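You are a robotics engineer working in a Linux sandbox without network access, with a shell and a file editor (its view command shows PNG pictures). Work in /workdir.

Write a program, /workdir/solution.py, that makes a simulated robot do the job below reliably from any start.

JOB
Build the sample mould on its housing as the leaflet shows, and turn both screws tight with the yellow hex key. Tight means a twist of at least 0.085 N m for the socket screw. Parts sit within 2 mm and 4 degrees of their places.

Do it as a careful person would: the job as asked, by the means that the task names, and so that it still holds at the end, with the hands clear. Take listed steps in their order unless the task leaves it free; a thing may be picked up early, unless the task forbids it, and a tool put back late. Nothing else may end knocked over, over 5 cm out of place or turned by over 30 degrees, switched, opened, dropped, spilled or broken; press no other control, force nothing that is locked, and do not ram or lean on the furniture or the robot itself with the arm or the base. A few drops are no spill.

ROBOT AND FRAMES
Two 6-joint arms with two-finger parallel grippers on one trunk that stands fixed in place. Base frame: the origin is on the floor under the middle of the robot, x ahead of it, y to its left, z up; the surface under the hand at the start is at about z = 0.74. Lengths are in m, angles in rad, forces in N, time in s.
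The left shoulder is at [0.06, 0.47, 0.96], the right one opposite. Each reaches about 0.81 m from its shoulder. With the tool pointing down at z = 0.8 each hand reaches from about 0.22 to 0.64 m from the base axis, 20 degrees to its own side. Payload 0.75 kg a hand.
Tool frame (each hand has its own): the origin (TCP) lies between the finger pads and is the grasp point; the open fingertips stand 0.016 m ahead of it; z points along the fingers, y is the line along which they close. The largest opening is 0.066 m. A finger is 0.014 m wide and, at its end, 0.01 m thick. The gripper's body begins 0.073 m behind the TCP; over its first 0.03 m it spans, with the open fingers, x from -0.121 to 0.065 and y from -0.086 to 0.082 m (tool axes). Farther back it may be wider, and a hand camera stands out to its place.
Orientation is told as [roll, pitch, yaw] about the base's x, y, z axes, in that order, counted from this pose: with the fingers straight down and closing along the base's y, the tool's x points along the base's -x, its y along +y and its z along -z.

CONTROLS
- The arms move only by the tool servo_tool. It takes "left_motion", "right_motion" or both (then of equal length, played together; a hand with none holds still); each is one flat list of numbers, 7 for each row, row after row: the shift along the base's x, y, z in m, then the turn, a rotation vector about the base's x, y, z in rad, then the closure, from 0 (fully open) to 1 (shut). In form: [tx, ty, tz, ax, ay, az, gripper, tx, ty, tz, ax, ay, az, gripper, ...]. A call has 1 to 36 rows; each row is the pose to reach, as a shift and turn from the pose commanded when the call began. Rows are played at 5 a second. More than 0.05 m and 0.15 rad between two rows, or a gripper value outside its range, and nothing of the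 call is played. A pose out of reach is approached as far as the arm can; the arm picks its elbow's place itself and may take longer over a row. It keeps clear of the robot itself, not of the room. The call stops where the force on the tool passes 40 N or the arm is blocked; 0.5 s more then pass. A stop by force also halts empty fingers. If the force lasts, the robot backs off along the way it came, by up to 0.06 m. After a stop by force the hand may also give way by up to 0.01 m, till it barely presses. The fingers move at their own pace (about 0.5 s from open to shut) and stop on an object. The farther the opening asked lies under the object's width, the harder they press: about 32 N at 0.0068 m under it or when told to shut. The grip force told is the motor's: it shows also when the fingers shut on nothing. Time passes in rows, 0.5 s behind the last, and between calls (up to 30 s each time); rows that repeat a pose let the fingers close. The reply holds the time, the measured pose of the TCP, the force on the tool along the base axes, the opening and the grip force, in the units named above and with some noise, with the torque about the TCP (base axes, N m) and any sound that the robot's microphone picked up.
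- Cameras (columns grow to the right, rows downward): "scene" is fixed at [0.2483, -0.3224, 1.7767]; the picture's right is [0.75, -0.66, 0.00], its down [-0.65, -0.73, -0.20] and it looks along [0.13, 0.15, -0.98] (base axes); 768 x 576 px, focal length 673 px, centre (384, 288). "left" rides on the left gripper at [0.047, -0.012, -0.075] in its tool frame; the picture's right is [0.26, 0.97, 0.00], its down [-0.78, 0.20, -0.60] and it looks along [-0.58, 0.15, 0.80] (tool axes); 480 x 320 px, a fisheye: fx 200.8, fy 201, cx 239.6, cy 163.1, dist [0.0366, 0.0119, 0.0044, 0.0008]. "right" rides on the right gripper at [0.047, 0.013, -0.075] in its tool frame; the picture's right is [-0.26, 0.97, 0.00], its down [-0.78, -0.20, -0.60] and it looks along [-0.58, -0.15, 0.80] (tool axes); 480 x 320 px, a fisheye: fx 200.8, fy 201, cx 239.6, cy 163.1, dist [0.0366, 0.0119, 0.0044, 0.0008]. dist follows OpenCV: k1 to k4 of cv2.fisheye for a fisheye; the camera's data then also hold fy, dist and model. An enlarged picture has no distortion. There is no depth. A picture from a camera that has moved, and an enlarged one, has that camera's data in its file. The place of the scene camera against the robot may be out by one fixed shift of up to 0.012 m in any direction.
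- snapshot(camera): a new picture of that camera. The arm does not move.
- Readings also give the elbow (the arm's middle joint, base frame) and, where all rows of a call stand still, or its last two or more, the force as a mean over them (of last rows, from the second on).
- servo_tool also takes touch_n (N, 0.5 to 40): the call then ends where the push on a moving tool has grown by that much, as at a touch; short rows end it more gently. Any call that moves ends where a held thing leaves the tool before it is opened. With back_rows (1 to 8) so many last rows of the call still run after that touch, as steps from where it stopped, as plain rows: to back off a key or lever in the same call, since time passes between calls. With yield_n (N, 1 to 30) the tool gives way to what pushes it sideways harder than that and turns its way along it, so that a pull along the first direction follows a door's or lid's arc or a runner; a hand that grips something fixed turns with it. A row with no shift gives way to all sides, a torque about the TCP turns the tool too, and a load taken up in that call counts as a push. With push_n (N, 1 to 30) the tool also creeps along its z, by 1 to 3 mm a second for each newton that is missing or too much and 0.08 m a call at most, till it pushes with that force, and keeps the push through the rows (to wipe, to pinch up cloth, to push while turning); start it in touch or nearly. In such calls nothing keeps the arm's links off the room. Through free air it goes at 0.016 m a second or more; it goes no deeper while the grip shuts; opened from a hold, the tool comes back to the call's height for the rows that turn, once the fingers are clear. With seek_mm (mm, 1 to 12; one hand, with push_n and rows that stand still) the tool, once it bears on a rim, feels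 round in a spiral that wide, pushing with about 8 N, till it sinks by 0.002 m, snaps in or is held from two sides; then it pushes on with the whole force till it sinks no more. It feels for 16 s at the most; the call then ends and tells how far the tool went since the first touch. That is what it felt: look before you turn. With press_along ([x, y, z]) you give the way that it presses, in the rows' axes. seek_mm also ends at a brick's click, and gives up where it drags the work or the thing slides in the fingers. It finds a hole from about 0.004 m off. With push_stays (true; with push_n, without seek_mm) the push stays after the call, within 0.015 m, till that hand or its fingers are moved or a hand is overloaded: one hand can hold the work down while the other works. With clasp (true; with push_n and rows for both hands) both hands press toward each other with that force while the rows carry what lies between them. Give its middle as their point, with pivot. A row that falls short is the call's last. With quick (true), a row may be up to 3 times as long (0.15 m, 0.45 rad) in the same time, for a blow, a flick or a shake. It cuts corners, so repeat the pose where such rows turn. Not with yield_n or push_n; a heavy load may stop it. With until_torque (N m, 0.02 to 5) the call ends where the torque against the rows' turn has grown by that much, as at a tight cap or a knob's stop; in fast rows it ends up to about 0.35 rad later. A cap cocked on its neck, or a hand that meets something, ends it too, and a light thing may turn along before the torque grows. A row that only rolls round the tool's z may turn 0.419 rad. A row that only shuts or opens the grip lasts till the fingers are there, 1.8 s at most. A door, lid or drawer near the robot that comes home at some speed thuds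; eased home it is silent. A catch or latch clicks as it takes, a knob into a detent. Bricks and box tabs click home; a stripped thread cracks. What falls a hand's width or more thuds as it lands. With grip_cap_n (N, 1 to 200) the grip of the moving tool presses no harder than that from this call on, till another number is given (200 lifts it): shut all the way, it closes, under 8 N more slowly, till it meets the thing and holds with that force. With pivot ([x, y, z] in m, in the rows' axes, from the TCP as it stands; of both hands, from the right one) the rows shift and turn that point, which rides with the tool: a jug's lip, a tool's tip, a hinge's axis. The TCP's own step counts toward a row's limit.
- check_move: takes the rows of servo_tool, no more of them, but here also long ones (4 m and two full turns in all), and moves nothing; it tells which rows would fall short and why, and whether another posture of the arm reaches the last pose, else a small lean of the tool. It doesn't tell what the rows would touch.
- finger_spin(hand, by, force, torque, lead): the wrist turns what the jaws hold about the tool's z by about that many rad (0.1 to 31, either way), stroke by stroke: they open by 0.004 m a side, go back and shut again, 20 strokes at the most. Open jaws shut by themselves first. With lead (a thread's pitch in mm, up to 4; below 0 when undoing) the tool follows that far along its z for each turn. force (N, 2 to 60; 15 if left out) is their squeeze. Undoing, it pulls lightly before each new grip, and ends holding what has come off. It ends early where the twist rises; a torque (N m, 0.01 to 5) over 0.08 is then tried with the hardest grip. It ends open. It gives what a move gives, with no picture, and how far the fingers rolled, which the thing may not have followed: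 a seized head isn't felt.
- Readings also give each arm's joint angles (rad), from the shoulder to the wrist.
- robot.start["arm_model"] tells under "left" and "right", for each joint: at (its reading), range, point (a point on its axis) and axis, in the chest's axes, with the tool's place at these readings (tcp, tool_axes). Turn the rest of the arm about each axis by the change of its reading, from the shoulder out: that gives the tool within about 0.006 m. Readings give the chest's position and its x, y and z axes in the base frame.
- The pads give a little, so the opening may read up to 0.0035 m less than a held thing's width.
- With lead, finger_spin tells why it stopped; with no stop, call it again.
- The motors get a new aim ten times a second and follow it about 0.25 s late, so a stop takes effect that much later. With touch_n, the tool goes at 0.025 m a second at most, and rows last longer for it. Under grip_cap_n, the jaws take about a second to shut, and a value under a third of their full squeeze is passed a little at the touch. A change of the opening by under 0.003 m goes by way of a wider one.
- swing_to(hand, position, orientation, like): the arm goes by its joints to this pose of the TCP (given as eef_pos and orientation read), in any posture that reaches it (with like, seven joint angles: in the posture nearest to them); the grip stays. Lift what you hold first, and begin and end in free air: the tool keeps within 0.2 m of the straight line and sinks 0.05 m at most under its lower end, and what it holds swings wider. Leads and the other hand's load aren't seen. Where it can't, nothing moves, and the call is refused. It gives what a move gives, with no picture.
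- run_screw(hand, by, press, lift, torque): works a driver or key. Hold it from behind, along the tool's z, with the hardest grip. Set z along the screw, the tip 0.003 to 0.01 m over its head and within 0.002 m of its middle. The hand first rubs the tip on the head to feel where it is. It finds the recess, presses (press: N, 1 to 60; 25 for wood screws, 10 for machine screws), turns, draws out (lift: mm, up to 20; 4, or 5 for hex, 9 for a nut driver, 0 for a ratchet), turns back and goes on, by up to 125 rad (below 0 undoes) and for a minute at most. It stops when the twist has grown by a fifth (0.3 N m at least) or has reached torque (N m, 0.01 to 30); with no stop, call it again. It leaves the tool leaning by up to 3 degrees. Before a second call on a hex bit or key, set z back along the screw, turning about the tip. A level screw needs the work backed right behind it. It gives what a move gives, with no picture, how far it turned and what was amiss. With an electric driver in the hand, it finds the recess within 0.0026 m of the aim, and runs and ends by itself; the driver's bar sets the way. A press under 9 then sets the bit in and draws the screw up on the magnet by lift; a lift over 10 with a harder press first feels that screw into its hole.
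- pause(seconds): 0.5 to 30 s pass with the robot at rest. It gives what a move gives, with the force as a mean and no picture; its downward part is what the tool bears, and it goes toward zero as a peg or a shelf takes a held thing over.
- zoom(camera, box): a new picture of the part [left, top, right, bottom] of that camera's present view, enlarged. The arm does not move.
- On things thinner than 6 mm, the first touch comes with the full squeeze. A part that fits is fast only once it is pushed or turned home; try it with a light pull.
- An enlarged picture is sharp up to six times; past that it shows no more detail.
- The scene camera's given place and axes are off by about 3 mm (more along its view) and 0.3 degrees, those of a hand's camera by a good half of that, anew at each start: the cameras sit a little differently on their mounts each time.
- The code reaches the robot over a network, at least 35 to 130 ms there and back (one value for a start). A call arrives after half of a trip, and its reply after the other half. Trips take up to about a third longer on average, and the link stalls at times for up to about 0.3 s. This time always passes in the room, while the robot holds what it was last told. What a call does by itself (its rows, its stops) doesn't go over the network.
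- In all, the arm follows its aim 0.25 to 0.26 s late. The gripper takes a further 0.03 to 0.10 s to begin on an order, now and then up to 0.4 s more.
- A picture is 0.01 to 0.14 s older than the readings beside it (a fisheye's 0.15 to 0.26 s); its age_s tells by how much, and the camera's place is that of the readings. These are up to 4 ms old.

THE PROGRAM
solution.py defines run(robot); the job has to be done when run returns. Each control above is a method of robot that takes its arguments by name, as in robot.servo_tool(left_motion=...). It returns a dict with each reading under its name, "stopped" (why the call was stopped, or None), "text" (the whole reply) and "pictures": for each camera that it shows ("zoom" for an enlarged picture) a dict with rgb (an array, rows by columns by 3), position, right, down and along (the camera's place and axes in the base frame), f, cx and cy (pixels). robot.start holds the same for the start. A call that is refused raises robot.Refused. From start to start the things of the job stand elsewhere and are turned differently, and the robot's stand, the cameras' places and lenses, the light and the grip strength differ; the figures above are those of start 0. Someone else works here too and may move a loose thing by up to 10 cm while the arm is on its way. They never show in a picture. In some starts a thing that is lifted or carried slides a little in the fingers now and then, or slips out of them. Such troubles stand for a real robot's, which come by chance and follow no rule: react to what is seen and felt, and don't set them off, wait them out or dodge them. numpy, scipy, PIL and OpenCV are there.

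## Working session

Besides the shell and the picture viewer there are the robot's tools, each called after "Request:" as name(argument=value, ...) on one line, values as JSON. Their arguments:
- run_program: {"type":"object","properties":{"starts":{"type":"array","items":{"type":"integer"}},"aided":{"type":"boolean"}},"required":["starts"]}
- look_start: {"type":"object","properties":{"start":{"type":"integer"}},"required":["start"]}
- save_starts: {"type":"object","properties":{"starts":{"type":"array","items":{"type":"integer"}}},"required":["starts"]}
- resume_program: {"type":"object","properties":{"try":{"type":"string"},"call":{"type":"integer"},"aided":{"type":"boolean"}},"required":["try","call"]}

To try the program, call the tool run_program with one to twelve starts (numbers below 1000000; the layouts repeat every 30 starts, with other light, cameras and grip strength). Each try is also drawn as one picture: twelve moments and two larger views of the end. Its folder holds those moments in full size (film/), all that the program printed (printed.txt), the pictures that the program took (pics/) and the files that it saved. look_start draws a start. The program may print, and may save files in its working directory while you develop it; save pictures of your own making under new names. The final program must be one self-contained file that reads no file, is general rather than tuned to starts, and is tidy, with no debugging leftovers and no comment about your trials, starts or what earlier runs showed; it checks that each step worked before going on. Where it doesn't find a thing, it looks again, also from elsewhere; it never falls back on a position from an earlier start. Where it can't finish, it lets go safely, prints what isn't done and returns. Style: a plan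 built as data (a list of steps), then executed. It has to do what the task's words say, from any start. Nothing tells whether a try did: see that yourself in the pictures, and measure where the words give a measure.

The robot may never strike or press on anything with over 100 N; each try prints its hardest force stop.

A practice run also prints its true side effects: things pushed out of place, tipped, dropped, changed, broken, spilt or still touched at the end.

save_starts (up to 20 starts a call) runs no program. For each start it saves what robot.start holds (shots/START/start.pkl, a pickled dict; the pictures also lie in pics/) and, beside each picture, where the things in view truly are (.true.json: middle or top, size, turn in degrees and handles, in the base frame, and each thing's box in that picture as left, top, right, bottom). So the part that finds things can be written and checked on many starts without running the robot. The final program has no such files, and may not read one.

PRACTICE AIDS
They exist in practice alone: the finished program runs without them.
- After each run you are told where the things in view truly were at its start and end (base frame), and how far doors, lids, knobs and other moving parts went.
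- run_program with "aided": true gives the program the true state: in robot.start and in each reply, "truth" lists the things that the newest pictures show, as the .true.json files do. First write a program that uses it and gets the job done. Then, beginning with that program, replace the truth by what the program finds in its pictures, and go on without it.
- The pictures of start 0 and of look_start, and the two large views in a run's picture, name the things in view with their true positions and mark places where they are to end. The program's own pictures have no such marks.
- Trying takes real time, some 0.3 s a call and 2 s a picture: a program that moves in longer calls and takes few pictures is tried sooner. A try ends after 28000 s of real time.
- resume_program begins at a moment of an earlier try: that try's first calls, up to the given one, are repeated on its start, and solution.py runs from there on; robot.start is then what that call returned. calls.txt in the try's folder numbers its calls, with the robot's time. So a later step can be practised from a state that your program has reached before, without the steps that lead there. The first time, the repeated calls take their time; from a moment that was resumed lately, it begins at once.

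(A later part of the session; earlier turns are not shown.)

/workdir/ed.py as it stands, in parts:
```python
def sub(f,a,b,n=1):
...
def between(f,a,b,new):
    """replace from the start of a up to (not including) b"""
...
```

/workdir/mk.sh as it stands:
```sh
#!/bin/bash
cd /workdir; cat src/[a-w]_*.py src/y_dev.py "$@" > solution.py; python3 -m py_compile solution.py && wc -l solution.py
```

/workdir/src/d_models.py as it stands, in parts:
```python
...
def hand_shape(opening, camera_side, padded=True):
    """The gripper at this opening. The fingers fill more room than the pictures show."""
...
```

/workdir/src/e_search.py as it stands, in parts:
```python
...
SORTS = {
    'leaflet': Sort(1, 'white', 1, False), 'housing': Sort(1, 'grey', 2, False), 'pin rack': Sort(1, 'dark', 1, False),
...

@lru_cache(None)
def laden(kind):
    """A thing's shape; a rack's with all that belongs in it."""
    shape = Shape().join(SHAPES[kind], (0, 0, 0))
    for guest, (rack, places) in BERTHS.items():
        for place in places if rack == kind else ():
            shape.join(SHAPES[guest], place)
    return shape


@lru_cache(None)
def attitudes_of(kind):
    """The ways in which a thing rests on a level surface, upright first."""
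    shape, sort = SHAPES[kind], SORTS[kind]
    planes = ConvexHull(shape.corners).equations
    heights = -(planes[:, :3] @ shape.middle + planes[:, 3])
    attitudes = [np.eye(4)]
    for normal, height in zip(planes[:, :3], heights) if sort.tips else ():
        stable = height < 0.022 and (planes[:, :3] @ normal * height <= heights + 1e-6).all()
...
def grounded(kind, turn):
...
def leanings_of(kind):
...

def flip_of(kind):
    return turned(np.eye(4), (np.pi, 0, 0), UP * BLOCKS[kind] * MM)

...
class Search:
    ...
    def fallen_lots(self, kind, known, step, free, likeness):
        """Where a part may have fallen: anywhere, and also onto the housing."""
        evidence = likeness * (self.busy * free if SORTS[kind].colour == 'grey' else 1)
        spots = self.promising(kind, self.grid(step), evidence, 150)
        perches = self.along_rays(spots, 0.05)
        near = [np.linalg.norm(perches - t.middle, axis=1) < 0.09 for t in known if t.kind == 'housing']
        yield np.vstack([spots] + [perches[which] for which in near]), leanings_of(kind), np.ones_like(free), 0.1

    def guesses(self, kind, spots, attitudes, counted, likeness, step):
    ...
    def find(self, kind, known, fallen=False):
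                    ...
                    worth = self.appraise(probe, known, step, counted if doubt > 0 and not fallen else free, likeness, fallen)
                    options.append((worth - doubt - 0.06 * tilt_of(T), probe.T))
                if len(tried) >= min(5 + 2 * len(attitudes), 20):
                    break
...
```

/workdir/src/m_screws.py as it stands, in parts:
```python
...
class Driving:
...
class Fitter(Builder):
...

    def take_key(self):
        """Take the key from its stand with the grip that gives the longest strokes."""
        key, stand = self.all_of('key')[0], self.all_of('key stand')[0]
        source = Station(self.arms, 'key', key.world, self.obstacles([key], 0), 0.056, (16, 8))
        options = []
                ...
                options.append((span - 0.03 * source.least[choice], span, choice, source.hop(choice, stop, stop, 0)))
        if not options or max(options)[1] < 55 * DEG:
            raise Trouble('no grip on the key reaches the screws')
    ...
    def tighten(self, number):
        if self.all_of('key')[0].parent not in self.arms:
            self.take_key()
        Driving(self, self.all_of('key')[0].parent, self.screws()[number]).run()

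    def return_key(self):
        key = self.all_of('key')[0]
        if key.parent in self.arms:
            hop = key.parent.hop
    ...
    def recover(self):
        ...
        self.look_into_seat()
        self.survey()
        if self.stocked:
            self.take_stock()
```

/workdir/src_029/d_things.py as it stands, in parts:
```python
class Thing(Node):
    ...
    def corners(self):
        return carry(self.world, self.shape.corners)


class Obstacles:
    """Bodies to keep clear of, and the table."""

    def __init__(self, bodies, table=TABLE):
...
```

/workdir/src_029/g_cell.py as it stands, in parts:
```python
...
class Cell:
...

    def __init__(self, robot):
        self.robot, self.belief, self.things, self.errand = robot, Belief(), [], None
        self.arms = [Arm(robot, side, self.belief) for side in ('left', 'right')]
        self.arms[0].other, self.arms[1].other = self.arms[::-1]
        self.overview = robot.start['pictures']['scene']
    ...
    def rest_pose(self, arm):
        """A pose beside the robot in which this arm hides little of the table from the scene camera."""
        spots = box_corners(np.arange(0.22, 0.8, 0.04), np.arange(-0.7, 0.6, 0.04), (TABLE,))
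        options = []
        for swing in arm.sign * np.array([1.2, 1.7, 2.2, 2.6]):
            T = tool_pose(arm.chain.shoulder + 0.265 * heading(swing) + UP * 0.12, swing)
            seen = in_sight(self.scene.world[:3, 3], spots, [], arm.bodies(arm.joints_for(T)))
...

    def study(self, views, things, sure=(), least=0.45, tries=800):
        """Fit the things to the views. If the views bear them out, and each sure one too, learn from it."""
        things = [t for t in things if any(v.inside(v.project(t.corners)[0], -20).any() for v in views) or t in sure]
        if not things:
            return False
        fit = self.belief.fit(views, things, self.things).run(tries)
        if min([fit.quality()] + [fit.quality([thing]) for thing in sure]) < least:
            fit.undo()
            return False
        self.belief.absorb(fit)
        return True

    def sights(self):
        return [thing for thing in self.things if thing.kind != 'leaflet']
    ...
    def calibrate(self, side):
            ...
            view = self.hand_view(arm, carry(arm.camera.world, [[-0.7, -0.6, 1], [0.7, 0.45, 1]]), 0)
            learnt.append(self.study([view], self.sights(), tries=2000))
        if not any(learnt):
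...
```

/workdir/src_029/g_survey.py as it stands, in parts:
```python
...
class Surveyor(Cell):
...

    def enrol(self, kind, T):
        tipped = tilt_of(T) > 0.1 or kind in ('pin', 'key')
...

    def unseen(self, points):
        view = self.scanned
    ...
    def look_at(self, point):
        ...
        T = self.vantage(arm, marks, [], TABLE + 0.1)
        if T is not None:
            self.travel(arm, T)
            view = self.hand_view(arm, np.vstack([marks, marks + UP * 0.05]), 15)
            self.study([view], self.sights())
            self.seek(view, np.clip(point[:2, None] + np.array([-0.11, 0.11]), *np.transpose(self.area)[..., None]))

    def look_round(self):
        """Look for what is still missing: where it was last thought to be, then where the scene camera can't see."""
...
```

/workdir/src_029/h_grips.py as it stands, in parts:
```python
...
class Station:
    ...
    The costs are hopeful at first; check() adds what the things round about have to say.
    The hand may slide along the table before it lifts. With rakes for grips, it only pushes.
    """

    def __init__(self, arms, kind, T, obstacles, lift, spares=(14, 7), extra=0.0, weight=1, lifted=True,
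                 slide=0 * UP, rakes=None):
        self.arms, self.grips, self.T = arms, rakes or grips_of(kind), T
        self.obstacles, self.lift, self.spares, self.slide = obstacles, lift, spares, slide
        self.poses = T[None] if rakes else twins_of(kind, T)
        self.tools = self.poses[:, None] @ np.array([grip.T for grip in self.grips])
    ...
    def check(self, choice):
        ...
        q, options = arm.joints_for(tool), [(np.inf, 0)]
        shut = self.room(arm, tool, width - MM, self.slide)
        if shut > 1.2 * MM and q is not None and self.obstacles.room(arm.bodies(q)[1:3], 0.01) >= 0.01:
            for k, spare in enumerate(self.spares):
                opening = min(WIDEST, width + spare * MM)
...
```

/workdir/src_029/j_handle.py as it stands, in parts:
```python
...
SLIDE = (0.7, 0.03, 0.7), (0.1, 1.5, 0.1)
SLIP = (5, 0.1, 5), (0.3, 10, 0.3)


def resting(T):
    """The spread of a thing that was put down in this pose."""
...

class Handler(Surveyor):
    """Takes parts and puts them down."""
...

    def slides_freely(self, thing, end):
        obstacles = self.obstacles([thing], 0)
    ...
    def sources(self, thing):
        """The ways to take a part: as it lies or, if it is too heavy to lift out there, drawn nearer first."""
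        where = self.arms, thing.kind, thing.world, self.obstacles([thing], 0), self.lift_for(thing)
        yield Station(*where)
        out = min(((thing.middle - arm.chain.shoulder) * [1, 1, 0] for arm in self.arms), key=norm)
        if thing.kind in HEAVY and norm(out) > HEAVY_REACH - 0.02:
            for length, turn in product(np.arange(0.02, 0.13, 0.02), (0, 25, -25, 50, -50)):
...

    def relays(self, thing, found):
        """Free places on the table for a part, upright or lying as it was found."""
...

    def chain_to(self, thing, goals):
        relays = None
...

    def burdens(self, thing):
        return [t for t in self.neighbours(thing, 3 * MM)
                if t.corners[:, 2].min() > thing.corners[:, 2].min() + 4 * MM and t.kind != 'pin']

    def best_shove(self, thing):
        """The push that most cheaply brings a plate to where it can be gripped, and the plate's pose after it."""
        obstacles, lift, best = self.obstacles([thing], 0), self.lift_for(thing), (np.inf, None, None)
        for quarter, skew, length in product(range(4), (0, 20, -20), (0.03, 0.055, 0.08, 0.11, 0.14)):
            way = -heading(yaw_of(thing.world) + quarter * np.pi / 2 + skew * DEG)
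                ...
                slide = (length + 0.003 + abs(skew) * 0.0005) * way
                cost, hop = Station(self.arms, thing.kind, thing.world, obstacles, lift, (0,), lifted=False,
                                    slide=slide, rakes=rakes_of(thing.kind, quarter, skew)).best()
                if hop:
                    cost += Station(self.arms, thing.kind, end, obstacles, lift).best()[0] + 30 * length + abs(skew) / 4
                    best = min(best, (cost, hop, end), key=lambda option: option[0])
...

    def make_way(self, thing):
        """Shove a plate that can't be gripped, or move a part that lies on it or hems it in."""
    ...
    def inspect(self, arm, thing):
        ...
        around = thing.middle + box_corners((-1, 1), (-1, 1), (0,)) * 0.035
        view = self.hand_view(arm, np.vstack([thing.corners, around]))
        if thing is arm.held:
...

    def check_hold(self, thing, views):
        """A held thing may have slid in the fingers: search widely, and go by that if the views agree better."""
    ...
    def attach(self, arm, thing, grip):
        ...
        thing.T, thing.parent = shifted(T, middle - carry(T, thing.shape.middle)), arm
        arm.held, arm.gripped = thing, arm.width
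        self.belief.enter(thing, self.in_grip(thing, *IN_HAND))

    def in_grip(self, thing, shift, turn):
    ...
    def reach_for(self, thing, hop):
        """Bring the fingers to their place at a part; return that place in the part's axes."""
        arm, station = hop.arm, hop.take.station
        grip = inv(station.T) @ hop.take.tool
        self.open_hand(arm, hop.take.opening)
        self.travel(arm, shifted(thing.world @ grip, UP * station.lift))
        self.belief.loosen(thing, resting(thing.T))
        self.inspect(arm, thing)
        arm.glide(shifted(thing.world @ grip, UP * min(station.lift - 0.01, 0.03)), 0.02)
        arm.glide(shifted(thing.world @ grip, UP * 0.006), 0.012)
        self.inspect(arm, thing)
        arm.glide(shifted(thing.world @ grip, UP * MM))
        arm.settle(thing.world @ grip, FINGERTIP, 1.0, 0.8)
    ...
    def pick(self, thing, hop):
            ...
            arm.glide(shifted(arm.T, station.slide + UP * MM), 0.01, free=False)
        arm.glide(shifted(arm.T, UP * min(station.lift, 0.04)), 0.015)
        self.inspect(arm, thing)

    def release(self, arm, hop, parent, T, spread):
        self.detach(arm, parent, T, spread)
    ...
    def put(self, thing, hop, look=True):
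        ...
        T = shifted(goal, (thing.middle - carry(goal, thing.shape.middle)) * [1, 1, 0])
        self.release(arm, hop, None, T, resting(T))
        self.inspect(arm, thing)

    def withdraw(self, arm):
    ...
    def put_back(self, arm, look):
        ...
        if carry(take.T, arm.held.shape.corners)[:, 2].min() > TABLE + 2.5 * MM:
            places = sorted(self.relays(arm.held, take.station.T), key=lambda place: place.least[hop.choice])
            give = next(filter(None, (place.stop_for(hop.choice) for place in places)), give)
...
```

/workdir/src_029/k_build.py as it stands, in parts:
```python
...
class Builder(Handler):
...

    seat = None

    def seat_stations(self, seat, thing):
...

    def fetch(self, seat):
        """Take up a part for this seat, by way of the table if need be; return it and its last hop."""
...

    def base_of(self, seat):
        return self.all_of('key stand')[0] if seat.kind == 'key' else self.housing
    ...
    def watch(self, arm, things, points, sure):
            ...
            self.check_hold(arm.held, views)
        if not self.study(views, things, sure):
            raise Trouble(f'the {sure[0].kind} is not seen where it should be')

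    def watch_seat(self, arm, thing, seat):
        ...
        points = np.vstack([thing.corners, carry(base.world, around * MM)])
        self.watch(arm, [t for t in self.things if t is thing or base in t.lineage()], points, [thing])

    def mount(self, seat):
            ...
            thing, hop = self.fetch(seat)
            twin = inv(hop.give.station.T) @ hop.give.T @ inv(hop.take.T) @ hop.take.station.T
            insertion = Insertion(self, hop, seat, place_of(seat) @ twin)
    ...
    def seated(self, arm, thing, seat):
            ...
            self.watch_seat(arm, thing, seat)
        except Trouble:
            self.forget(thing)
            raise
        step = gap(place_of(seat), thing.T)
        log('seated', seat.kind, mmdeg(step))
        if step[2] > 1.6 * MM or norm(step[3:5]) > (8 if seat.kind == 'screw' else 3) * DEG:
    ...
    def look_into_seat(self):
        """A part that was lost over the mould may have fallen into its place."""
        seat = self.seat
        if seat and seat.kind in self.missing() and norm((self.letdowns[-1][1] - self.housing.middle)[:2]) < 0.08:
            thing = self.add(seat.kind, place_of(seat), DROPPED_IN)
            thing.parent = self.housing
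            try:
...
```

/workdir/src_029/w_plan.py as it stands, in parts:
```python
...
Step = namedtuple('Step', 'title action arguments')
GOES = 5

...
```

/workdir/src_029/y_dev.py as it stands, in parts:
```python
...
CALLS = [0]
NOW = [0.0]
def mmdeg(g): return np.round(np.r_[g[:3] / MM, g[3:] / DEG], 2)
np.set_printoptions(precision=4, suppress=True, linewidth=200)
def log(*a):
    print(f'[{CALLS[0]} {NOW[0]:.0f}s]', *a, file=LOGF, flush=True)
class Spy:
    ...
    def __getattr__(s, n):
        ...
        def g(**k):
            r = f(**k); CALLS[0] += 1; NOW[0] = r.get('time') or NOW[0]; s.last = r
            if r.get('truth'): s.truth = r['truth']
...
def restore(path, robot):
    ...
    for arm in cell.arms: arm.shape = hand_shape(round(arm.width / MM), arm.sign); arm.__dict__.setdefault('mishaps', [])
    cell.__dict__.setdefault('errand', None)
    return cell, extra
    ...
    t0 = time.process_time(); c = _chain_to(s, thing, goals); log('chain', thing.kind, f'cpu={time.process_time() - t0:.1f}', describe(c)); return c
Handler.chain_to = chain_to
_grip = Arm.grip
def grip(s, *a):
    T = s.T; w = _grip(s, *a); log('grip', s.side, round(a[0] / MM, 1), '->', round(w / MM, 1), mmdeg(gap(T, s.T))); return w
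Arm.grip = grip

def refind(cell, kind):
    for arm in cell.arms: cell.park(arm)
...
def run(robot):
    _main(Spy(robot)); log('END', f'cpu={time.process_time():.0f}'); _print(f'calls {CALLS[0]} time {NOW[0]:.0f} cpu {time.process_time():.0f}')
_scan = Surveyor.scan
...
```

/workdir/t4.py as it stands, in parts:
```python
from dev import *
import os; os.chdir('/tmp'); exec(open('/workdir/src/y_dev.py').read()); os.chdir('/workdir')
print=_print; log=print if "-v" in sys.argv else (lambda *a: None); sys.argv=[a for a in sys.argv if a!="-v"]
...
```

View /workdir/v/c.png

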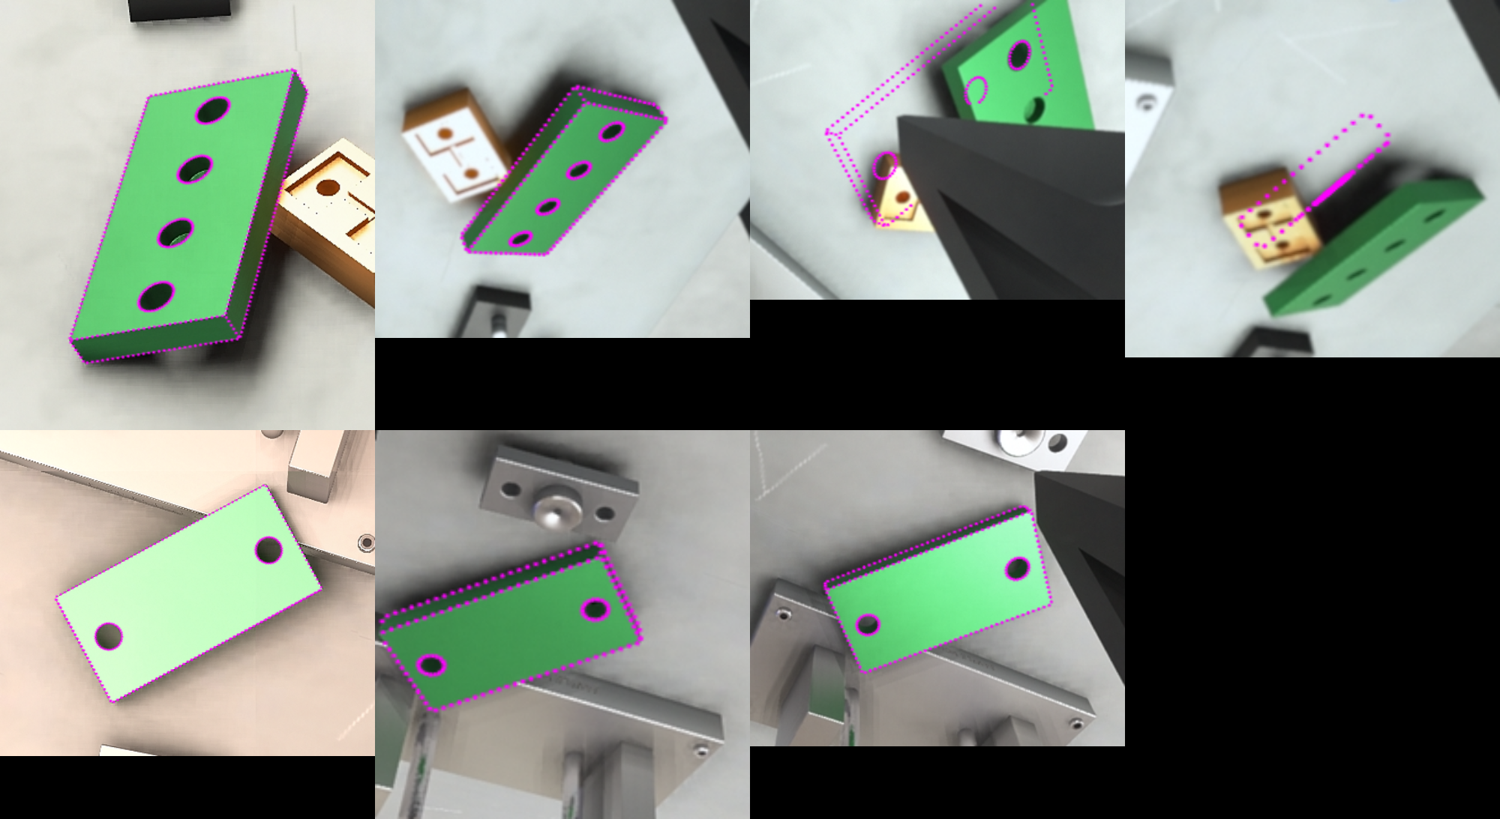

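```bash
cd /workdir && cat > /tmp/p3.py <<'E'
from ed import *
# ---- search
sub('e_search.py',"leanings_of(kind), np.ones_like(free), 0.1\n","leanings_of(kind), np.ones_like(free), 0.05 + 0.1 * grey\n")
sub('e_search.py',"""        evidence = likeness * (self.busy * free if SORTS[kind].colour == 'grey' else 1)
        spots = self.promising(kind, self.grid(step), evidence, 150)
""","""        grey = SORTS[kind].colour == 'grey'
        spots = self.promising(kind, self.grid(step), likeness * (self.busy * free if grey else 1), 150)
""")
sub('e_search.py',"""                    options.append((worth - doubt - 0.06 * tilt_of(T), probe.T))
""","""                    sunk = max(TABLE - 5 * MM - probe.corners[:, 2].min(), 0) * fallen
                    options.append((worth - doubt - (0.02 if fallen else 0.06) * tilt_of(T) - sunk / 0.03, probe.T))
""")
sub('e_search.py','''def flip_of(kind):''','''def levelled(kind, T):
    """The nearest pose in which a part lies flat on the table, either way up."""
    R = Rotation.align_vectors([UP * np.copysign(1, T[2, 2])], [T[:3, 2]])[0] * Rotation.from_matrix(T[:3, :3])
    return shifted(grounded(kind, R.as_rotvec()), np.r_[carry(T, SHAPES[kind].middle)[:2], TABLE])


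def lies_flat(kind, T):
    return abs(T[2, 2]) > np.cos(3 * DEG) and abs(T[2, 3] - levelled(kind, T)[2, 3]) < 4 * MM


def flip_of(kind):''')
# ---- things
sub('d_things.py','''        return carry(self.world, self.shape.corners)
''','''        return carry(self.world, self.shape.corners)

    @property
    def leans(self):
        return self.kind in BLOCKS and abs(self.world[2, 2]) < np.cos(3 * DEG)
''')
# ---- cell
between('g_cell.py',"    def study(self","    def sights(self)",'''    def study(self, views, things, sure=(), least=0.45, tries=800):
        """Fit the things to the views. If the views bear them out, and each sure one too, learn from it and return the fit."""
        things = [t for t in things if any(v.inside(v.project(t.corners)[0], -20).any() for v in views) or t in sure]
        if not things:
            return None
        fit = self.belief.fit(views, things, self.things).run(tries)
        if min([fit.quality()] + [fit.quality([thing]) for thing in sure]) < least:
            fit.undo()
            return None
        self.belief.absorb(fit)
        return fit

''')
sub('g_cell.py',"learnt.append(self.study([view], self.sights(), tries=2000))","learnt.append(bool(self.study([view], self.sights(), tries=2000)))")
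# ---- survey
between('g_survey.py',"    def enrol(self","    def unseen(self",'''    def lay(self, thing, T):
        """Take up a new pose for a part that may have tumbled."""
        flat_down = lies_flat(thing.kind, T)
        thing.T = levelled(thing.kind, T) if flat_down else T
        self.belief.enter(thing, spread_of((5, 5, 0.05), (0.1, 0.1, 3), T[:3, :3].T) if flat_down else spread_of(4, 3))

    def enrol(self, kind, T, fallen):
        tipped = tilt_of(T) > 0.1 or kind in ('pin', 'key')
        spread = spread_of((20, 20, 0.05 + 0.5 * tipped), (0.05 + 2 * tipped, 0.05 + 2 * tipped, 4), T[:3, :3].T)
        gap_below = carry(T, SHAPES[kind].corners)[:, 2].min() - TABLE
        thing = self.add(kind, shifted(T, -UP * gap_below * (abs(gap_below) < 3 * MM)), spread)
        if fallen:
            self.lay(thing, T)
        if kind == 'key' and tilt_of(T) < 0.2 and self.all_of('key stand'):
            thing.parent = self.all_of('key stand')[0]
            thing.T = flat(UP * 4 * MM, yaw_of(inv(thing.parent.world) @ T))
            self.belief.enter(thing, IN_STAND)
        return thing

    def likeliest(self, search, kind, fallen):
        """The best guess at a missing thing. From afar, places that have let a close look down count less."""
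        letdowns = [at for other, at in self.letdowns if other == kind and search.view.node is self.scene]
        options = [(worth - sum(0.25 for at in letdowns if norm(at - carry(T, SHAPES[kind].middle)) < 0.006), T, fallen)
                   for worth, T in search.find(kind, self.things, fallen)]
        best = max(options + [(0, None, fallen)], key=lambda option: option[0])
        log('seek', kind, fallen, np.round(sorted([o[0] for o in options])[::-1][:3], 2), None if best[1] is None else (np.round(best[1][:3, 3], 3), round(yaw_of(best[1]) / DEG), round(tilt_of(best[1]) / DEG)))
        return best

    def seek(self, view, area=None):
        """Search a view for the things that are missing."""
        search, known = Search(view, self.area if area is None else area), len(self.things)
        for kind in self.missing():
            search.area = self.area if area is None else area
            best = self.likeliest(search, kind, False)
            if kind in BLOCKS and best[0] < (1.0 if self.stocked else FOUND):
                best = max(best, self.likeliest(search, kind, True), key=lambda option: option[0])
            if best[0] > FOUND:
                self.enrol(kind, *best[1:])
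        if len(self.things) > known:
            self.belief.absorb(self.belief.fit([search.coarse], self.sights(), self.things).fine((4, 3)))

    def check_loose(self, view):
        """Forget the things that this view should show and doesn't; were there any?"""
        known = len(self.things)
        for thing in [t for t in self.things if t.kind == 'leaflet' or t.parent is None and not t.fixed]:
            fit = self.belief.fit([view.around(thing.corners, 30)], [thing], self.things).run()
            fit.undo()
            if fit.seen.get(thing, 0) > 60 and fit.quality() < 0.4:
                self.things.remove(thing)
        return len(self.things) < known

    def survey(self):
        for arm in self.arms:
            self.park(arm)
        self.scanned = self.scan()
        if self.missing():
            self.seek(self.scanned)
        if self.stocked and self.check_loose(self.scanned):
            self.seek(self.scanned)
        self.look_round(['housing'])

''')
between('g_survey.py',"        if T is not None:\n            self.travel(arm, T)","            view = self.hand_view(arm, np.vstack","""        if T is not None:
            self.travel(arm, T)
            arm.mishaps.append(T)
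""")
between('g_survey.py',"    def look_round(self):",None,'''    def look_round(self, wanted):
        """Look for what is wanted and missing: where it was last thought to be, then where the scene camera can't see."""
        (x0, x1), (y0, y1) = self.area
        points = box_corners(np.linspace(x0 + 0.07, x1 - 0.2, 3), np.linspace(y0 + 0.08, y1 - 0.08, 7), (TABLE,))
        around = box_corners(np.linspace(-0.07, 0.07, 5), np.linspace(-0.07, 0.07, 5), (0.01,))
        lost = [at * [1, 1, 0] + UP * TABLE for kind, at in self.letdowns[::-1] if kind in wanted and kind in self.missing()]
        for point in lost[:2] + sorted(points, key=lambda point: -self.unseen(point + around).mean()):
            if set(wanted) & set(self.missing()):
                self.look_at(point)

    def take_stock(self):
        """Look for every thing, and make sure of those that the job cannot start without."""
        self.stocked = True
        self.look_round(SORTS)
        lacking = [kind for kind in self.missing() if kind in FURNITURE + ('key',)]
        if lacking:
            raise Trouble('not to be seen: ' + ', '.join(lacking))

    def find(self, kind):
        """Make sure that the things of this kind are known. Those that were hidden may show by now."""
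        if self.missing():
            self.survey()
            self.look_round([kind])
''')
# ---- grips
sub('h_grips.py','''@lru_cache(None)
def rakes_of(''','''@lru_cache(None)
def snatches_of(kind):
    """More grips, for a part that has tumbled: from either side, and also across two of its edges."""
    grips, pinch = list(grips_of(kind)), PINCHES[kind][0]
    middle, thickness = np.mean(pinch.heights), np.ptp(pinch.heights)
    part = Obstacles([(SHAPES[kind], np.eye(4))], -1)
    for roll, tilt, offset, depth in product(np.array([-30, -15, 15, 30]) * DEG, (-40, -20, 0, 20, 40), (-0.5, 0, 0.5), (3, 7)):
        width = pinch.width * np.cos(roll) + thickness * abs(np.sin(roll))
        low = middle - abs(pinch.width * abs(np.sin(roll)) - thickness * np.cos(roll)) / 2 - depth
        T = tool_pose(np.array([offset * pinch.half, 0, low + 3 * abs(np.sin(tilt * DEG))]) * MM, 0, tilt * DEG)
        T = turned(T @ pose(-FINGERTIP), (roll, 0, 0), UP * middle * MM)
        if part.room([(hand_shape(round(width) + 6, 1), T)], 0.003) > 0.002:
            grips.append(Grip(T, width * MM, 2 + 8 * abs(roll) + 6 / depth + (offset * pinch.half / 15) ** 2))
    return grips + [grip._replace(T=flip_of(kind) @ grip.T) for grip in grips]


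@lru_cache(None)
def rakes_of(''')
sub('h_grips.py',"""    The hand may slide along the table before it lifts. With rakes for grips, it only pushes.
""","""    The hand may slide along the table before it lifts. A hand that only pushes has its grips told one by one.
""")
sub('h_grips.py',"""                 slide=0 * UP, rakes=None):
        self.arms, self.grips, self.T = arms, rakes or grips_of(kind), T
""","""                 slide=0 * UP, grips=None, pushing=False):
        self.arms, self.grips, self.T, self.shape = arms, grips or grips_of(kind), T, SHAPES[kind]
""")
sub('h_grips.py',"T[None] if rakes else","T[None] if pushing else")
sub('h_grips.py',"""        shut = self.room(arm, tool, width - MM, self.slide)
        if shut > 1.2 * MM and""","""        shut = self.room(arm, tool, width - MM, self.slide)
        rising = [(hand_shape(min(66, round(width / MM) + 8), arm.sign), shifted(tool, UP * self.lift * k)) for k in (0.4, 1)]
        if shut > 1.2 * MM and Obstacles([(self.shape, self.T)], 0).room(rising, MM) > 0 and""")
sub('h_grips.py'," and q is not None and self.obstacles.room(arm.bodies(q)[1:3], 0.01) >= 0.01:"," q is not None and \\\\\n                self.obstacles.room(arm.bodies(q)[1:3], 0.01) >= 0.01:".replace('\\\\','\\').replace(' q is not',' and q is not',1))
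# ---- handling
sub('j_handle.py',"SLIP = (5, 0.1, 5), (0.3, 10, 0.3)\n","SLIP = (5, 0.1, 5), (0.3, 10, 0.3)\nSNATCHED = (2, 1.5, 2), (6, 4, 3)\n")
between('j_handle.py',"class Handler(Surveyor):","    def slides_freely",'''def lift_at(kind, T):
    return min(np.ptp(carry(T, SHAPES[kind].corners)[:, 2]), 0.04) + 0.016


class Changed(Trouble):
    """A close look shows that a part lies otherwise than its grip was planned for."""


class Handler(Surveyor):
    """Takes parts and puts them down."""

''')
sub('j_handle.py',"self.obstacles([thing], 0), self.lift_for(thing)\n        yield","self.obstacles([thing], 0), lift_at(thing.kind, thing.world)\n        yield")
sub('j_handle.py',"if thing.kind in HEAVY and norm(out)","if thing.kind in HEAVY and not thing.leans and norm(out)")
between('j_handle.py',"    def relays(self","    def chain_to",'''    def places(self, thing, spots, attitude, yaws, grips, extra=0.0):
        """The stations at those of these spots on the table where a part has room in this attitude."""
        obstacles, stations = self.obstacles([thing], 0), []
        for spot, yaw in product(spots, yaws):
            T = flat(spot, yaw * DEG) @ attitude
            room, corners = obstacles.room([(thing.shape, T)], 0.04), carry(T, thing.shape.corners)
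            if room > 0.015 and self.on_table(corners) and corners[:, 0].min() > 0.23:
                stations.append(Station(self.arms, thing.kind, T, obstacles, lift_at(thing.kind, T), grips=grips,
                                        extra=extra + ((0.04 - room) / 0.02) ** 2))
        return stations

    def relays(self, thing, found, grips=None):
        """Free places on the table for a part, upright or lying as it was found."""
        lying = min(attitudes_of(thing.kind), key=lambda attitude: abs(tilt_of(attitude) - tilt_of(found)))
        upright = self.places(thing, SPOTS, np.eye(4), range(0, 180 if PINCHES[thing.kind][0].half else 1, 30), grips)
        return upright + (self.places(thing, SPOTS, lying, range(0, 360, 30), grips) if tilt_of(lying) > 0.2 else [])

''')
sub('j_handle.py',"SNATCHED = (2, 1.5, 2), (6, 4, 3)\n","SNATCHED = (2, 1.5, 2), (6, 4, 3)\nSPOTS = box_corners(np.arange(0.27, 0.55, 0.045), np.arange(-0.45, 0.36, 0.05), (TABLE,))\n")
between('j_handle.py',"    def burdens(self","    def best_shove",'''    def burdens(self, thing):
        """The parts that lie or lean on this one."""
        return [t for t in self.neighbours(thing, 3 * MM) if t.kind != 'pin' and (
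            t.corners[:, 2].min() > thing.corners[:, 2].min() + 4 * MM or t.leans and 'plate' in t.kind and not thing.leans)]

''')
sub('j_handle.py',"self.obstacles([thing], 0), self.lift_for(thing), (np.inf","self.obstacles([thing], 0), lift_at(thing.kind, thing.world), (np.inf")
sub('j_handle.py',"slide=slide, rakes=rakes_of(thing.kind, quarter, skew)).best()","slide=slide, grips=rakes_of(thing.kind, quarter, skew), pushing=True).best()")
sub('j_handle.py',"cost += Station(self.arms, thing.kind, end, obstacles, lift).best()[0] + 30 * length + abs(skew) / 4","""cost += 30 * length + abs(skew) / 4 + Station(self.arms, thing.kind, end, obstacles, lift, grips=grips).best()[0]""")
sub('j_handle.py',"""        for quarter, skew, length in product(range(4)""","""        grips = None if thing.T[2, 2] > 0 else snatches_of(thing.kind)
        for quarter, skew, length in product(range(4)""")
between('j_handle.py',"    def make_way(self","    def check_hold",'''    def hop_to_right(self, thing):
        """A hop that brings a tumbled part nearer to lying upright: onto an edge from which it sinks flat, or on end."""
        kind, obstacles = thing.kind, self.obstacles([thing], 0)
        where = self.arms, kind, thing.world, obstacles, lift_at(kind, thing.world)
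        source = Station(*where, grips=snatches_of(kind))
        choices = [choice for choice in range(len(source.least)) if source.stop_for(choice)]
        if not choices:
            return None
        grips = [source.grips[g] for g in sorted({choice % len(source.grips) for choice in choices})]
        reach = np.min([np.linalg.norm(SPOTS - self.arms[side].chain.shoulder, axis=1)
                        for side in {choice // len(source.grips) for choice in choices}], 0)
        rooms = [self.obstacles().room([(thing.shape, flat(spot, k)) for k in (0, 1.6)], 0.1) for spot in SPOTS + UP * 0.1] 
        spots = SPOTS[np.argsort(0.5 * np.maximum(reach - 0.5, 0) - rooms)[:10]]
        turns = [((roll * DEG, 0, 0), abs(wrap(roll, 180)) / 7 + 16 * (roll > 90)) for roll in (0, 20, 40, 180, 200, 220)
                 if roll < 90 or thing.leans] + [((0, np.pi / 2, 0), 8)] * int(thing.T[2, 2] < -0.3)
        goals = [place for turn, extra in turns
                 for place in self.places(thing, spots, grounded(kind, turn), range(0, 360, 30), grips, extra)]
        return goals and cheapest_chain(Station(*where, grips=grips), [], goals, 80.0)

    def hop_aside(self, thing, other):
        """A hop that takes a part well away from another."""
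        places = [place for place in self.relays(thing, thing.world) if norm(place.T[:3, 3] - other.middle) > 0.15]
        return places and next(filter(None, (cheapest_chain(source, [], places) for source in self.sources(thing))), None)

    def make_way(self, thing):
        """Right a part that has tumbled, shove a plate that can't be gripped, or move what lies on it or hems it in."""
        burdens = self.burdens(thing)
        for other in burdens or [thing] + self.neighbours(thing, 0.09):
            if other is thing and 'plate' in thing.kind and lies_flat(thing.kind, thing.T):
                shove = thing.T[2, 2] > 0 or not self.hop_to_right(thing)
                hop, end = self.best_shove(thing) if shove else (None, None)
                if hop:
                    return self.shove(thing, hop, end)
            chain = other is not thing and not self.burdens(other) and self.hop_aside(other, thing)
            if not chain and other.kind in BLOCKS and (other.leans or other.T[2, 2] < 0):
                chain = self.hop_to_right(other)
            if chain:
                self.pick(other, chain[0])
                return self.put(other, chain[0])
        raise Trouble(f'no grip leads the {thing.kind} to its place')

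    def inspect(self, arm, thing, afresh=False):
        """Measure a part from the hand, with what lies round it."""
        around = thing.middle + box_corners((-1, 1), (-1, 1), (0,)) * 0.035
        view = self.hand_view(arm, np.vstack([thing.corners, around]))
        if thing is arm.held:
            self.check_hold(thing, [view])
        elif afresh and thing.kind in BLOCKS and thing.parent is None:
            self.reconsider(thing, view)
        if not self.study([view], self.sights(), [thing]):
            if thing is not arm.held:
                self.forget(thing)
            raise Trouble(f'the {thing.kind} is not where it was')

    def reconsider(self, thing, view):
        """A part may lean, lie flat after all, or be the other way up. Go by that if the view agrees better."""
        known = thing.T

        def judge(guess, freedom):
            thing.T = guess
            fit = self.belief.fit([view], [thing], self.things)
            fit.prior[:6, :6] += freedom * askew(thing, view.node.world[:3, 3], 4, 5, 6)
            T = fit.run(1500).things[0].T
            fit.undo()
            thing.T = known
            return Verdict(fit.support.get(thing, 0) - 0.45 * fit.seen.get(thing, 0) + 3 * T[2, 2], fit.quality(), T)

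        near = judge(known, 0)
        wide = max((judge(T, 1) for T in [known] + [levelled(thing.kind, known)] * thing.leans), key=lambda v: v.score)
        flipped = judge(wide.T @ flip_of(thing.kind), 1)
        log('reconsider', thing.kind, [(round(v.score), round(v.quality, 2), round(tilt_of(v.T) / DEG)) for v in (near, wide, flipped)])
        if flipped.score > max(near.score, wide.score) + 2 and flipped.quality > 0.45:
            self.lay(thing, flipped.T)
        elif wide.quality > max(near.quality + 0.07, 0.45):
            self.lay(thing, wide.T)

''')
sub('j_handle.py',"def resting(T):","Verdict = namedtuple('Verdict', 'score quality T')\n\n\ndef resting(T):")
sub('j_handle.py',"(TABLE,))\n\n\nVerdict","(TABLE,))\nVerdict")
sub('j_handle.py',"""        rooms = [self.obstacles().room([(thing.shape, flat(spot, k)) for k in (0, 1.6)], 0.1) for spot in SPOTS + UP * 0.1] 
""","""        others = self.obstacles(table=0)
        rooms = [others.room([(thing.shape, flat(spot, yaw)) for yaw in (0, np.pi / 2)], 0.1) for spot in SPOTS]
""")
sub('j_handle.py',"""        arm.held, arm.gripped = thing, arm.width
        self.belief.enter(thing, self.in_grip(thing, *IN_HAND))
""","""        across_edges = abs(grip[2, 1]) > 0.1
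        arm.held, arm.gripped = thing, arm.width - 4 * MM * across_edges
        self.belief.enter(thing, self.in_grip(thing, *(SNATCHED if across_edges else IN_HAND)))
""")
sub('j_handle.py',"""        self.belief.loosen(thing, resting(thing.T))
        self.inspect(arm, thing)
""","""        self.belief.loosen(thing, resting(thing.T))
        self.inspect(arm, thing, afresh=True)
        change = gap(station.T, thing.world)
        if thing.kind in BLOCKS and thing.parent is None and (abs(change[2]) > 3 * MM or norm(change[3:5]) > 4 * DEG):
            raise Changed(f'the {thing.kind} lies otherwise than it seemed')
""")
sub('j_handle.py',"""        arm, station = hop.arm, hop.take.station
        self.take_hold(thing, hop)
""","""        arm, station = hop.arm, hop.take.station
        self.take_hold(thing, hop)
        wedged = thing.kind in BLOCKS and not lies_flat(thing.kind, station.T)
""")
sub('j_handle.py',"""        arm.glide(shifted(arm.T, UP * min(station.lift, 0.04)), 0.015)
""","""        arm.glide(shifted(arm.T, UP * min(station.lift, 0.04)), 0.015)
        if wedged:
            self.withdraw(arm)
""")
sub('j_handle.py',"""        self.release(arm, hop, None, T, resting(T))
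        self.inspect(arm, thing)
""","""        self.release(arm, hop, None, T, resting(T))
        self.inspect(arm, thing, afresh=thing.leans)
""")
sub('j_handle.py',"self.relays(arm.held, take.station.T), key","self.relays(arm.held, take.station.T, take.station.grips), key")
# ---- building
between('k_build.py',"    def fetch(self","    def base_of",'''    def bring_nearer(self, seat):
        """One move that brings a part nearer to this seat. If it ends with the part in hand, return the last hop."""
        things = [thing for thing in self.loose() if thing.kind == seat.kind]
        if not things:
            raise Trouble(f'no {seat.kind} is to be seen')
        chains = [(thing, self.chain_to(thing, self.seat_stations(seat, thing))) for thing in things if not self.burdens(thing)]
        chains = [(thing, chain) for thing, chain in chains if chain]
        if not chains:
            return self.make_way(things[0])
        thing, chain = min(chains, key=lambda option: option[1][0].cost)
        self.pick(thing, chain[0])
        return chain[0] if len(chain) == 1 else self.put(thing, chain[0])

    def fetch(self, seat):
        """Take up a part for this seat, by way of the table if need be; return its last hop."""
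        for _ in range(10):
            with suppress(Changed):
                hop = self.bring_nearer(seat)
                if hop:
                    return hop
        raise Trouble(f'the {seat.kind} does not come within reach')

''')
sub('k_build.py',"    seat = None\n","""    def __init__(self, robot):
        super().__init__(robot)
        self.seat, self.filled = None, []
""")
sub('k_build.py',"""        if not self.study(views, things, sure):
            raise Trouble(f'the {sure[0].kind} is not seen where it should be')
""","""        fit = self.study(views, things, sure)
        if not fit:
            raise Trouble(f'the {sure[0].kind} is not seen where it should be')
        return fit
""")
between('k_build.py',"        self.watch(arm, [t for t in self.things if t is thing or base","            twin = inv(hop.give","""        fit = self.watch(arm, [t for t in self.things if t is thing or base in t.lineage()], points, [thing])
        for earlier in self.filled if seat.kind == 'pin' or seat.kind == 'retainer plate' and arm.held else ():
            pin = self.occupant(earlier)
            if earlier.kind == 'pin' and pin and pin is not thing and fit.seen.get(pin, 0) > 40 and fit.quality([pin]) < 0.25:
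                self.forget(pin)
                self.seat = earlier
                raise Trouble('a pin no longer stands in its place')

    def occupant(self, seat):
        return next((t for t in self.all_of(seat.kind) if t.parent is self.housing and abs(t.T[0, 3] / MM - seat.x) < 8), None)

    def mount(self, seat):
        \"\"\"Fill this seat, and first any earlier one that has lost its part.\"\"\"
        for each in [earlier for earlier in self.filled if not self.occupant(earlier)] + [seat]:
            self.seat = each
            self.find(each.kind)
            self.fill(each)
        self.filled.append(seat)

    def fill(self, seat):
        thing = self.occupant(seat)
        if thing:
            hop = self.revisit(thing, seat)
        else:
            hop = self.fetch(seat)
            thing = hop.arm.held
""")
sub('k_build.py',"""        except Trouble:
            self.forget(thing)
            raise
""","""        except Trouble:
            if self.seat is seat:
                self.forget(thing)
            raise
""")
sub('m_screws.py',"""        if self.all_of('key')[0].parent not in self.arms:
            self.take_key()
""","""        if not any(arm.held for arm in self.arms):
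            self.take_key()
""")
sub('m_screws.py',"""        key, stand = self.all_of('key')[0], self.all_of('key stand')[0]
""","""        self.find('key')
        if not self.all_of('key'):
            raise Trouble('the key is not to be seen')
        key, stand = self.all_of('key')[0], self.all_of('key stand')[0]
""")
sub('m_screws.py',"""        self.survey()
        if self.stocked:
            self.take_stock()
""","""        self.survey()
""")
E
python3 /tmp/p3.py && grep -n "rising" -B3 -A6 src/h_grips.py && grep -n "lift_for" src/*.py
```

```text
148-        arm, tool, width = self.arms[side], self.tools[index[1:]], self.grips[g].width
149-        q, options = arm.joints_for(tool), [(np.inf, 0)]
150-        shut = self.room(arm, tool, width - MM, self.slide)
151:        rising = [(hand_shape(min(66, round(width / MM) + 8), arm.sign), shifted(tool, UP * self.lift * k)) for k in (0.4, 1)]
152:        if shut > 1.2 * MM and Obstacles([(self.shape, self.T)], 0).room(rising, MM) > 0 and q is not None and \
153-                self.obstacles.room(arm.bodies(q)[1:3], 0.01) >= 0.01:
154-            for k, spare in enumerate(self.spares):
155-                opening = min(WIDEST, width + spare * MM)
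156-                room = min(shut, self.room(arm, tool, opening, 0 * UP))
157-                options.append((1.5 * k + ((0.006 - room) / 0.003) ** 2 if room > 1.2 * MM else np.inf, opening))
158-        cost, opening = min(options)
```

```bash
cd /workdir && cat > /tmp/p4.py <<'E'
from ed import *
between('h_grips.py',"        shut = self.room(arm, tool, width - MM, self.slide)","            for k, spare in enumerate(self.spares):","""        shut, hand = self.room(arm, tool, width - MM, self.slide), hand_shape(round(width / MM) + 8, arm.sign)
        rises = Obstacles([(self.shape, self.T)], 0).room([(hand, shifted(tool, UP * self.lift * k)) for k in (0.4, 1)], MM) > 0
        if shut > 1.2 * MM and rises and q is not None and self.obstacles.room(arm.bodies(q)[1:3], 0.01) >= 0.01:
""")
between('g_survey.py',"        self.scanned = self.scan()\n","        self.look_round(['housing'])","""        earlier, self.scanned = self.scanned, self.scan()
        if self.missing():
            self.seek(self.scanned)
        if earlier and self.check_loose(self.scanned):
            self.seek(self.scanned)
""")
between('j_handle.py',"    def make_way(self","    def inspect(self",'''    def make_way(self, thing):
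        """Right a part that has tumbled, shove a plate that can't be gripped, or move what lies on it or hems it in."""
        for other in self.burdens(thing) or [thing] + self.neighbours(thing, 0.09):
            chain = other is not thing and not self.burdens(other) and self.hop_aside(other, thing)
            if not chain and other.kind in BLOCKS and (other.leans or other.T[2, 2] < 0):
                chain = self.hop_to_right(other)
            if chain:
                self.pick(other, chain[0])
                return self.put(other, chain[0])
            hop, end = self.best_shove(thing) if other is thing and 'plate' in thing.kind and not thing.leans else (None, None)
            if hop:
                return self.shove(thing, hop, end)
        raise Trouble(f'no grip leads the {thing.kind} to its place')

''')
sub('j_handle.py',"""        grips = None if thing.T[2, 2] > 0 else snatches_of(thing.kind)
""","""        grips, flip = (None, np.eye(4)) if thing.T[2, 2] > 0 else (snatches_of(thing.kind), flip_of(thing.kind))
""")
sub('j_handle.py',"""                cost, hop = Station(self.arms, thing.kind, thing.world, obstacles, lift, (0,), lifted=False,
                                    slide=slide, grips=rakes_of(thing.kind, quarter, skew), pushing=True).best()
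""","""                rakes = [rake._replace(T=flip @ rake.T) for rake in rakes_of(thing.kind, quarter, skew)]
                cost, hop = Station(self.arms, thing.kind, thing.world, obstacles, lift, (0,), lifted=False,
                                    slide=slide, grips=rakes, pushing=True).best()
""")
sub('k_build.py',"""        seat = self.seat
        if seat and seat.kind in self.missing() and norm((self.letdowns[-1][1] - self.housing.middle)[:2]) < 0.08:
""","""        seat = self.seat
        lost = [at for kind, at in self.letdowns[-1:] if seat and kind == seat.kind and kind in self.missing()]
        if lost and not self.occupant(seat) and norm((lost[0] - self.housing.middle)[:2]) < 0.08:
""")
sub('m_screws.py',"""        self.find('key')
        if not self.all_of('key'):
            raise Trouble('the key is not to be seen')
        key, stand = self.all_of('key')[0], self.all_of('key stand')[0]
""","""        key, stand = self.the_key(), self.all_of('key stand')[0]
""")
sub('m_screws.py',"""    def take_key(self):""","""    def the_key(self):
        if not self.all_of('key'):
            self.find('key')
        if not self.all_of('key'):
            raise Trouble('the key is not to be seen')
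        return self.all_of('key')[0]

    def take_key(self):""")
sub('m_screws.py',"""        if not any(arm.held for arm in self.arms):
            self.take_key()
        Driving(self, self.all_of('key')[0].parent,""","""        if self.the_key().parent not in self.arms:
            self.take_key()
        Driving(self, self.the_key().parent,""")
sub('m_screws.py',"""        key = self.all_of('key')[0]
        if key.parent in self.arms:""","""        key = self.the_key()
        if key.parent in self.arms:""")
sub('m_screws.py',"< 55 * DEG:","< 62 * DEG:")
sub('w_plan.py',"GOES = 5","GOES = 8")
sub('y_dev.py',"cell.__dict__.setdefault('errand', None)","cell.__dict__.setdefault('errand', None); cell.__dict__.setdefault('filled', []); cell.__dict__.setdefault('seat', None)")
sub('y_dev.py',"            r = f(**k); CALLS[0] += 1;","            if CALLS[0] > BUDGET[0]: raise OverBudget()\n            r = f(**k); CALLS[0] += 1;")
sub('y_dev.py',"NOW = [0.0]\n","NOW = [0.0]\nBUDGET = [3500]\nclass OverBudget(BaseException): pass\n")
sub('y_dev.py',"    _main(Spy(robot)); log('END'","    try: _main(Spy(robot))\n    except OverBudget: dump(); _print('over budget')\n    log('END'")
sub('y_dev.py',"Handler.chain_to = chain_to\n","""Handler.chain_to = chain_to
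_right = Handler.hop_to_right
def hop_to_right(s, thing):
    t0 = time.process_time(); c = _right(s, thing)
    log('right', thing.kind, np.round(thing.world[:3, 2], 2), f'cpu={time.process_time() - t0:.1f}', describe(c), c and (round(c[0].cost, 1), 'roll', round(np.arcsin((inv(c[0].take.T) @ c[0].take.tool)[2, 1]) / DEG), 'to', np.round(c[0].give.T[2, :3], 2))); return c
Handler.hop_to_right = hop_to_right
""")
E
python3 /tmp/p4.py && cat > s7.py <<'E'
from t4 import *
run=sys.argv[1]; kind='ejector plate'; n=sys.argv[2]
cell,e=restore(f'/workdir/runs/{run}/ck_seek{n}.pkl',Fake(0))
for t in cell.things: t.shape=SHAPES[t.kind]
v=View(dict(rgb=e['rgb'],f=e['f'],centre=0,cx=e['centre'][0]+.5,cy=e['centre'][1]+.5),e['node'],cell.screens())
_seek(cell,v); th=cell.all_of(kind)[0]; print(len(snatches_of(kind)),len(grips_of(kind)),th.middle,[t.kind for t in cell.burdens(th)])
cell.chain_to(th,cell.seat_stations(SEATS[0],th))
for k in range(3):
    if not(th.leans or th.T[2,2]<0): break
    c=cell.hop_to_right(th)
    if not c: break
    h=c[0]; th.T=h.give.T @ inv(h.take.T) @ h.take.station.T
    if abs(th.T[2,2])>.5: th.T=levelled(kind,th.T)
    cell.chain_to(th,cell.seat_stations(SEATS[0],th))
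E
OMP_NUM_THREADS=1 python3 s7.py 029_start31 104 -v;  OMP_NUM_THREADS=1 python3 s7.py 029_start36 85 -v
```

```text
Traceback (most recent call last):
  File "/workdir/s7.py", line 6, in <module>
    _seek(cell,v); th=cell.all_of(kind)[0]; print(len(snatches_of(kind)),len(grips_of(kind)),th.middle,[t.kind for t in cell.burdens(th)])
    ^^^^^
NameError: name '_seek' is not defined. Did you mean: 'seek'?
Traceback (most recent call last):
  File "/workdir/s7.py", line 6, in <module>
    _seek(cell,v); th=cell.all_of(kind)[0]; print(len(snatches_of(kind)),len(grips_of(kind)),th.middle,[t.kind for t in cell.burdens(th)])
    ^^^^^
NameError: name '_seek' is not defined. Did you mean: 'seek'?
```

```bash
cd /workdir && sed -i 's/_seek(cell,v)/sys.modules["t4"]._seek(cell,v)/' s7.py && OMP_NUM_THREADS=1 python3 s7.py 029_start31 104 -v;  OMP_NUM_THREADS=1 python3 s7.py 029_start36 85 -v
```

```text
seek ejector plate False [0.13 0.13 0.07] (array([ 0.329, -0.118,  0.74 ]), 76, 0)
seek ejector plate True [1.16 1.16 1.16] (array([ 0.333, -0.125,  0.748]), -103, 21)
400 80 [ 0.3315 -0.1246  0.7521] []
chain ejector plate cpu=0.0 none
right ejector plate [-0.35  0.08  0.93] cpu=2.2 left G[17.0, 3.0, 15.0] [0.33, -0.12] dir[-0.07, -0.64, -0.76] op58 -> [0.31, 0.3] dir[0.52, 0.38, -0.76] op65 (np.float64(23.3), 'roll', -15, 'to', array([0.  , 0.34, 0.94]))
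chain ejector plate cpu=2.6 left G[7.0, -0.0, 18.0] [0.32, 0.3] dir[-0.43, -0.25, -0.87] op64 -> [0.32, -0.15] dir[0.25, -0.43, -0.87] op64 ; right G[-16.0, 0.0, 20.0] [0.32, -0.15] dir[-0.25, 0.43, -0.87] op64 -> [0.5, -0.11] dir[-0.0, 0.5, -0.87] op57
seek ejector plate False [-0.24 -1.   -1.  ] None
seek ejector plate True [1.04 0.85 0.84] (array([ 0.465, -0.127,  0.757]), 136, 171)
400 80 [ 0.4659 -0.1265  0.7508] []
chain ejector plate cpu=0.0 none
right ejector plate [ 0.15  0.07 -0.99] cpu=2.6 right G[6.0, 0.0, -9.0] [0.47, -0.13] dir[0.38, -0.17, -0.91] op64 -> [0.45, -0.25] dir[0.81, -0.47, -0.34] op64 (np.float64(15.7), 'roll', 0, 'to', array([1., 0., 0.]))
chain ejector plate cpu=0.3 right G[-7.0, -0.0, 20.0] [0.45, -0.25] dir[-0.56, 0.32, -0.77] op64 -> [0.54, -0.1] dir[-0.0, 0.77, -0.64] op57
right ejector plate [ 0.87 -0.5   0.  ] cpu=2.4 right G[9.0, 0.0, 18.0] [0.45, -0.25] dir[-0.66, 0.38, -0.64] op64 -> [0.45, -0.4] dir[0.64, -0.0, -0.77] op64 (np.float64(11.8), 'roll', 0, 'to', array([0., 0., 1.]))
chain ejector plate cpu=0.2 right G[9.0, 0.0, 18.0] [0.45, -0.4] dir[0.64, -0.0, -0.77] op64 -> [0.54, -0.1] dir[-0.0, 0.64, -0.77] op57
```

```bash
cd /workdir && cat > e20.py <<'E'


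import re
START = int(re.search(r'start(\d+)', os.getcwd())[1])
DROPS = {'ejector plate': 6, 'pin': 2, 'retainer plate': 4, 'spring': 1, 'core plate': 2, 'insert': 2, 'cavity plate': 1, 'bush': 2, 'screw': 2} if START >= 900 else {}
RNG = np.random.default_rng(START); FORCED = [False]
_follow = Arm.follow
def follow(s, path, **k):
    if s.held and DROPS.get(s.held.kind, 0) > 0 and len(path) >= 7 and RNG.random() < .85:
        DROPS[s.held.kind] -= 1; cut = int(RNG.integers(1, len(path) - 1)); c = s.commands_for(path)[0][:cut + 2]; o = s.opening
        log('FORCED DROP', s.held.kind, cut, len(path)); FORCED[0] = True
        s.play(c, [o] * cut + [min(s.width + .005, WIDEST)] * 2); log('   at', np.round(s.held.middle, 3)); s.play([s.command] * 3, [o] * 3)
        raise Trouble('forced')
    return _follow(s, path, **k)
Arm.follow = follow
def _carry_out(fitter, step):
    go = left = 0
    while left < GOES:
        try:
            if go: fitter.recover()
            go += 1; step.action(fitter, *step.arguments); return True
        except (Trouble, fitter.robot.Refused) as trouble:
            go += 1; log('PRINT Trouble', step.title, trouble); left = 0 if FORCED[0] else left + 1
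            if not FORCED[0]: _print(CALLS[0], step.title, str(trouble)[:60])
            FORCED[0] = False; checkpoint(fitter, f'trouble{CALLS[0]}'); dump()
    return False
if DROPS: PLAN = PLAN[:16]; BUDGET[0] = 2400
E
./mk.sh e20.py
```

```text
2951 solution.py
```

Request:
run_program(starts=[20,21,22,901,906,913])

```text
start 20: the simulator could not run this start; take another

start 21: the simulator could not run this start; take another

start 22: the simulator could not run this start; take another

start 901: the simulator could not run this start; take another

start 906: the simulator could not run this start; take another

start 913: the simulator could not run this start; take another
```

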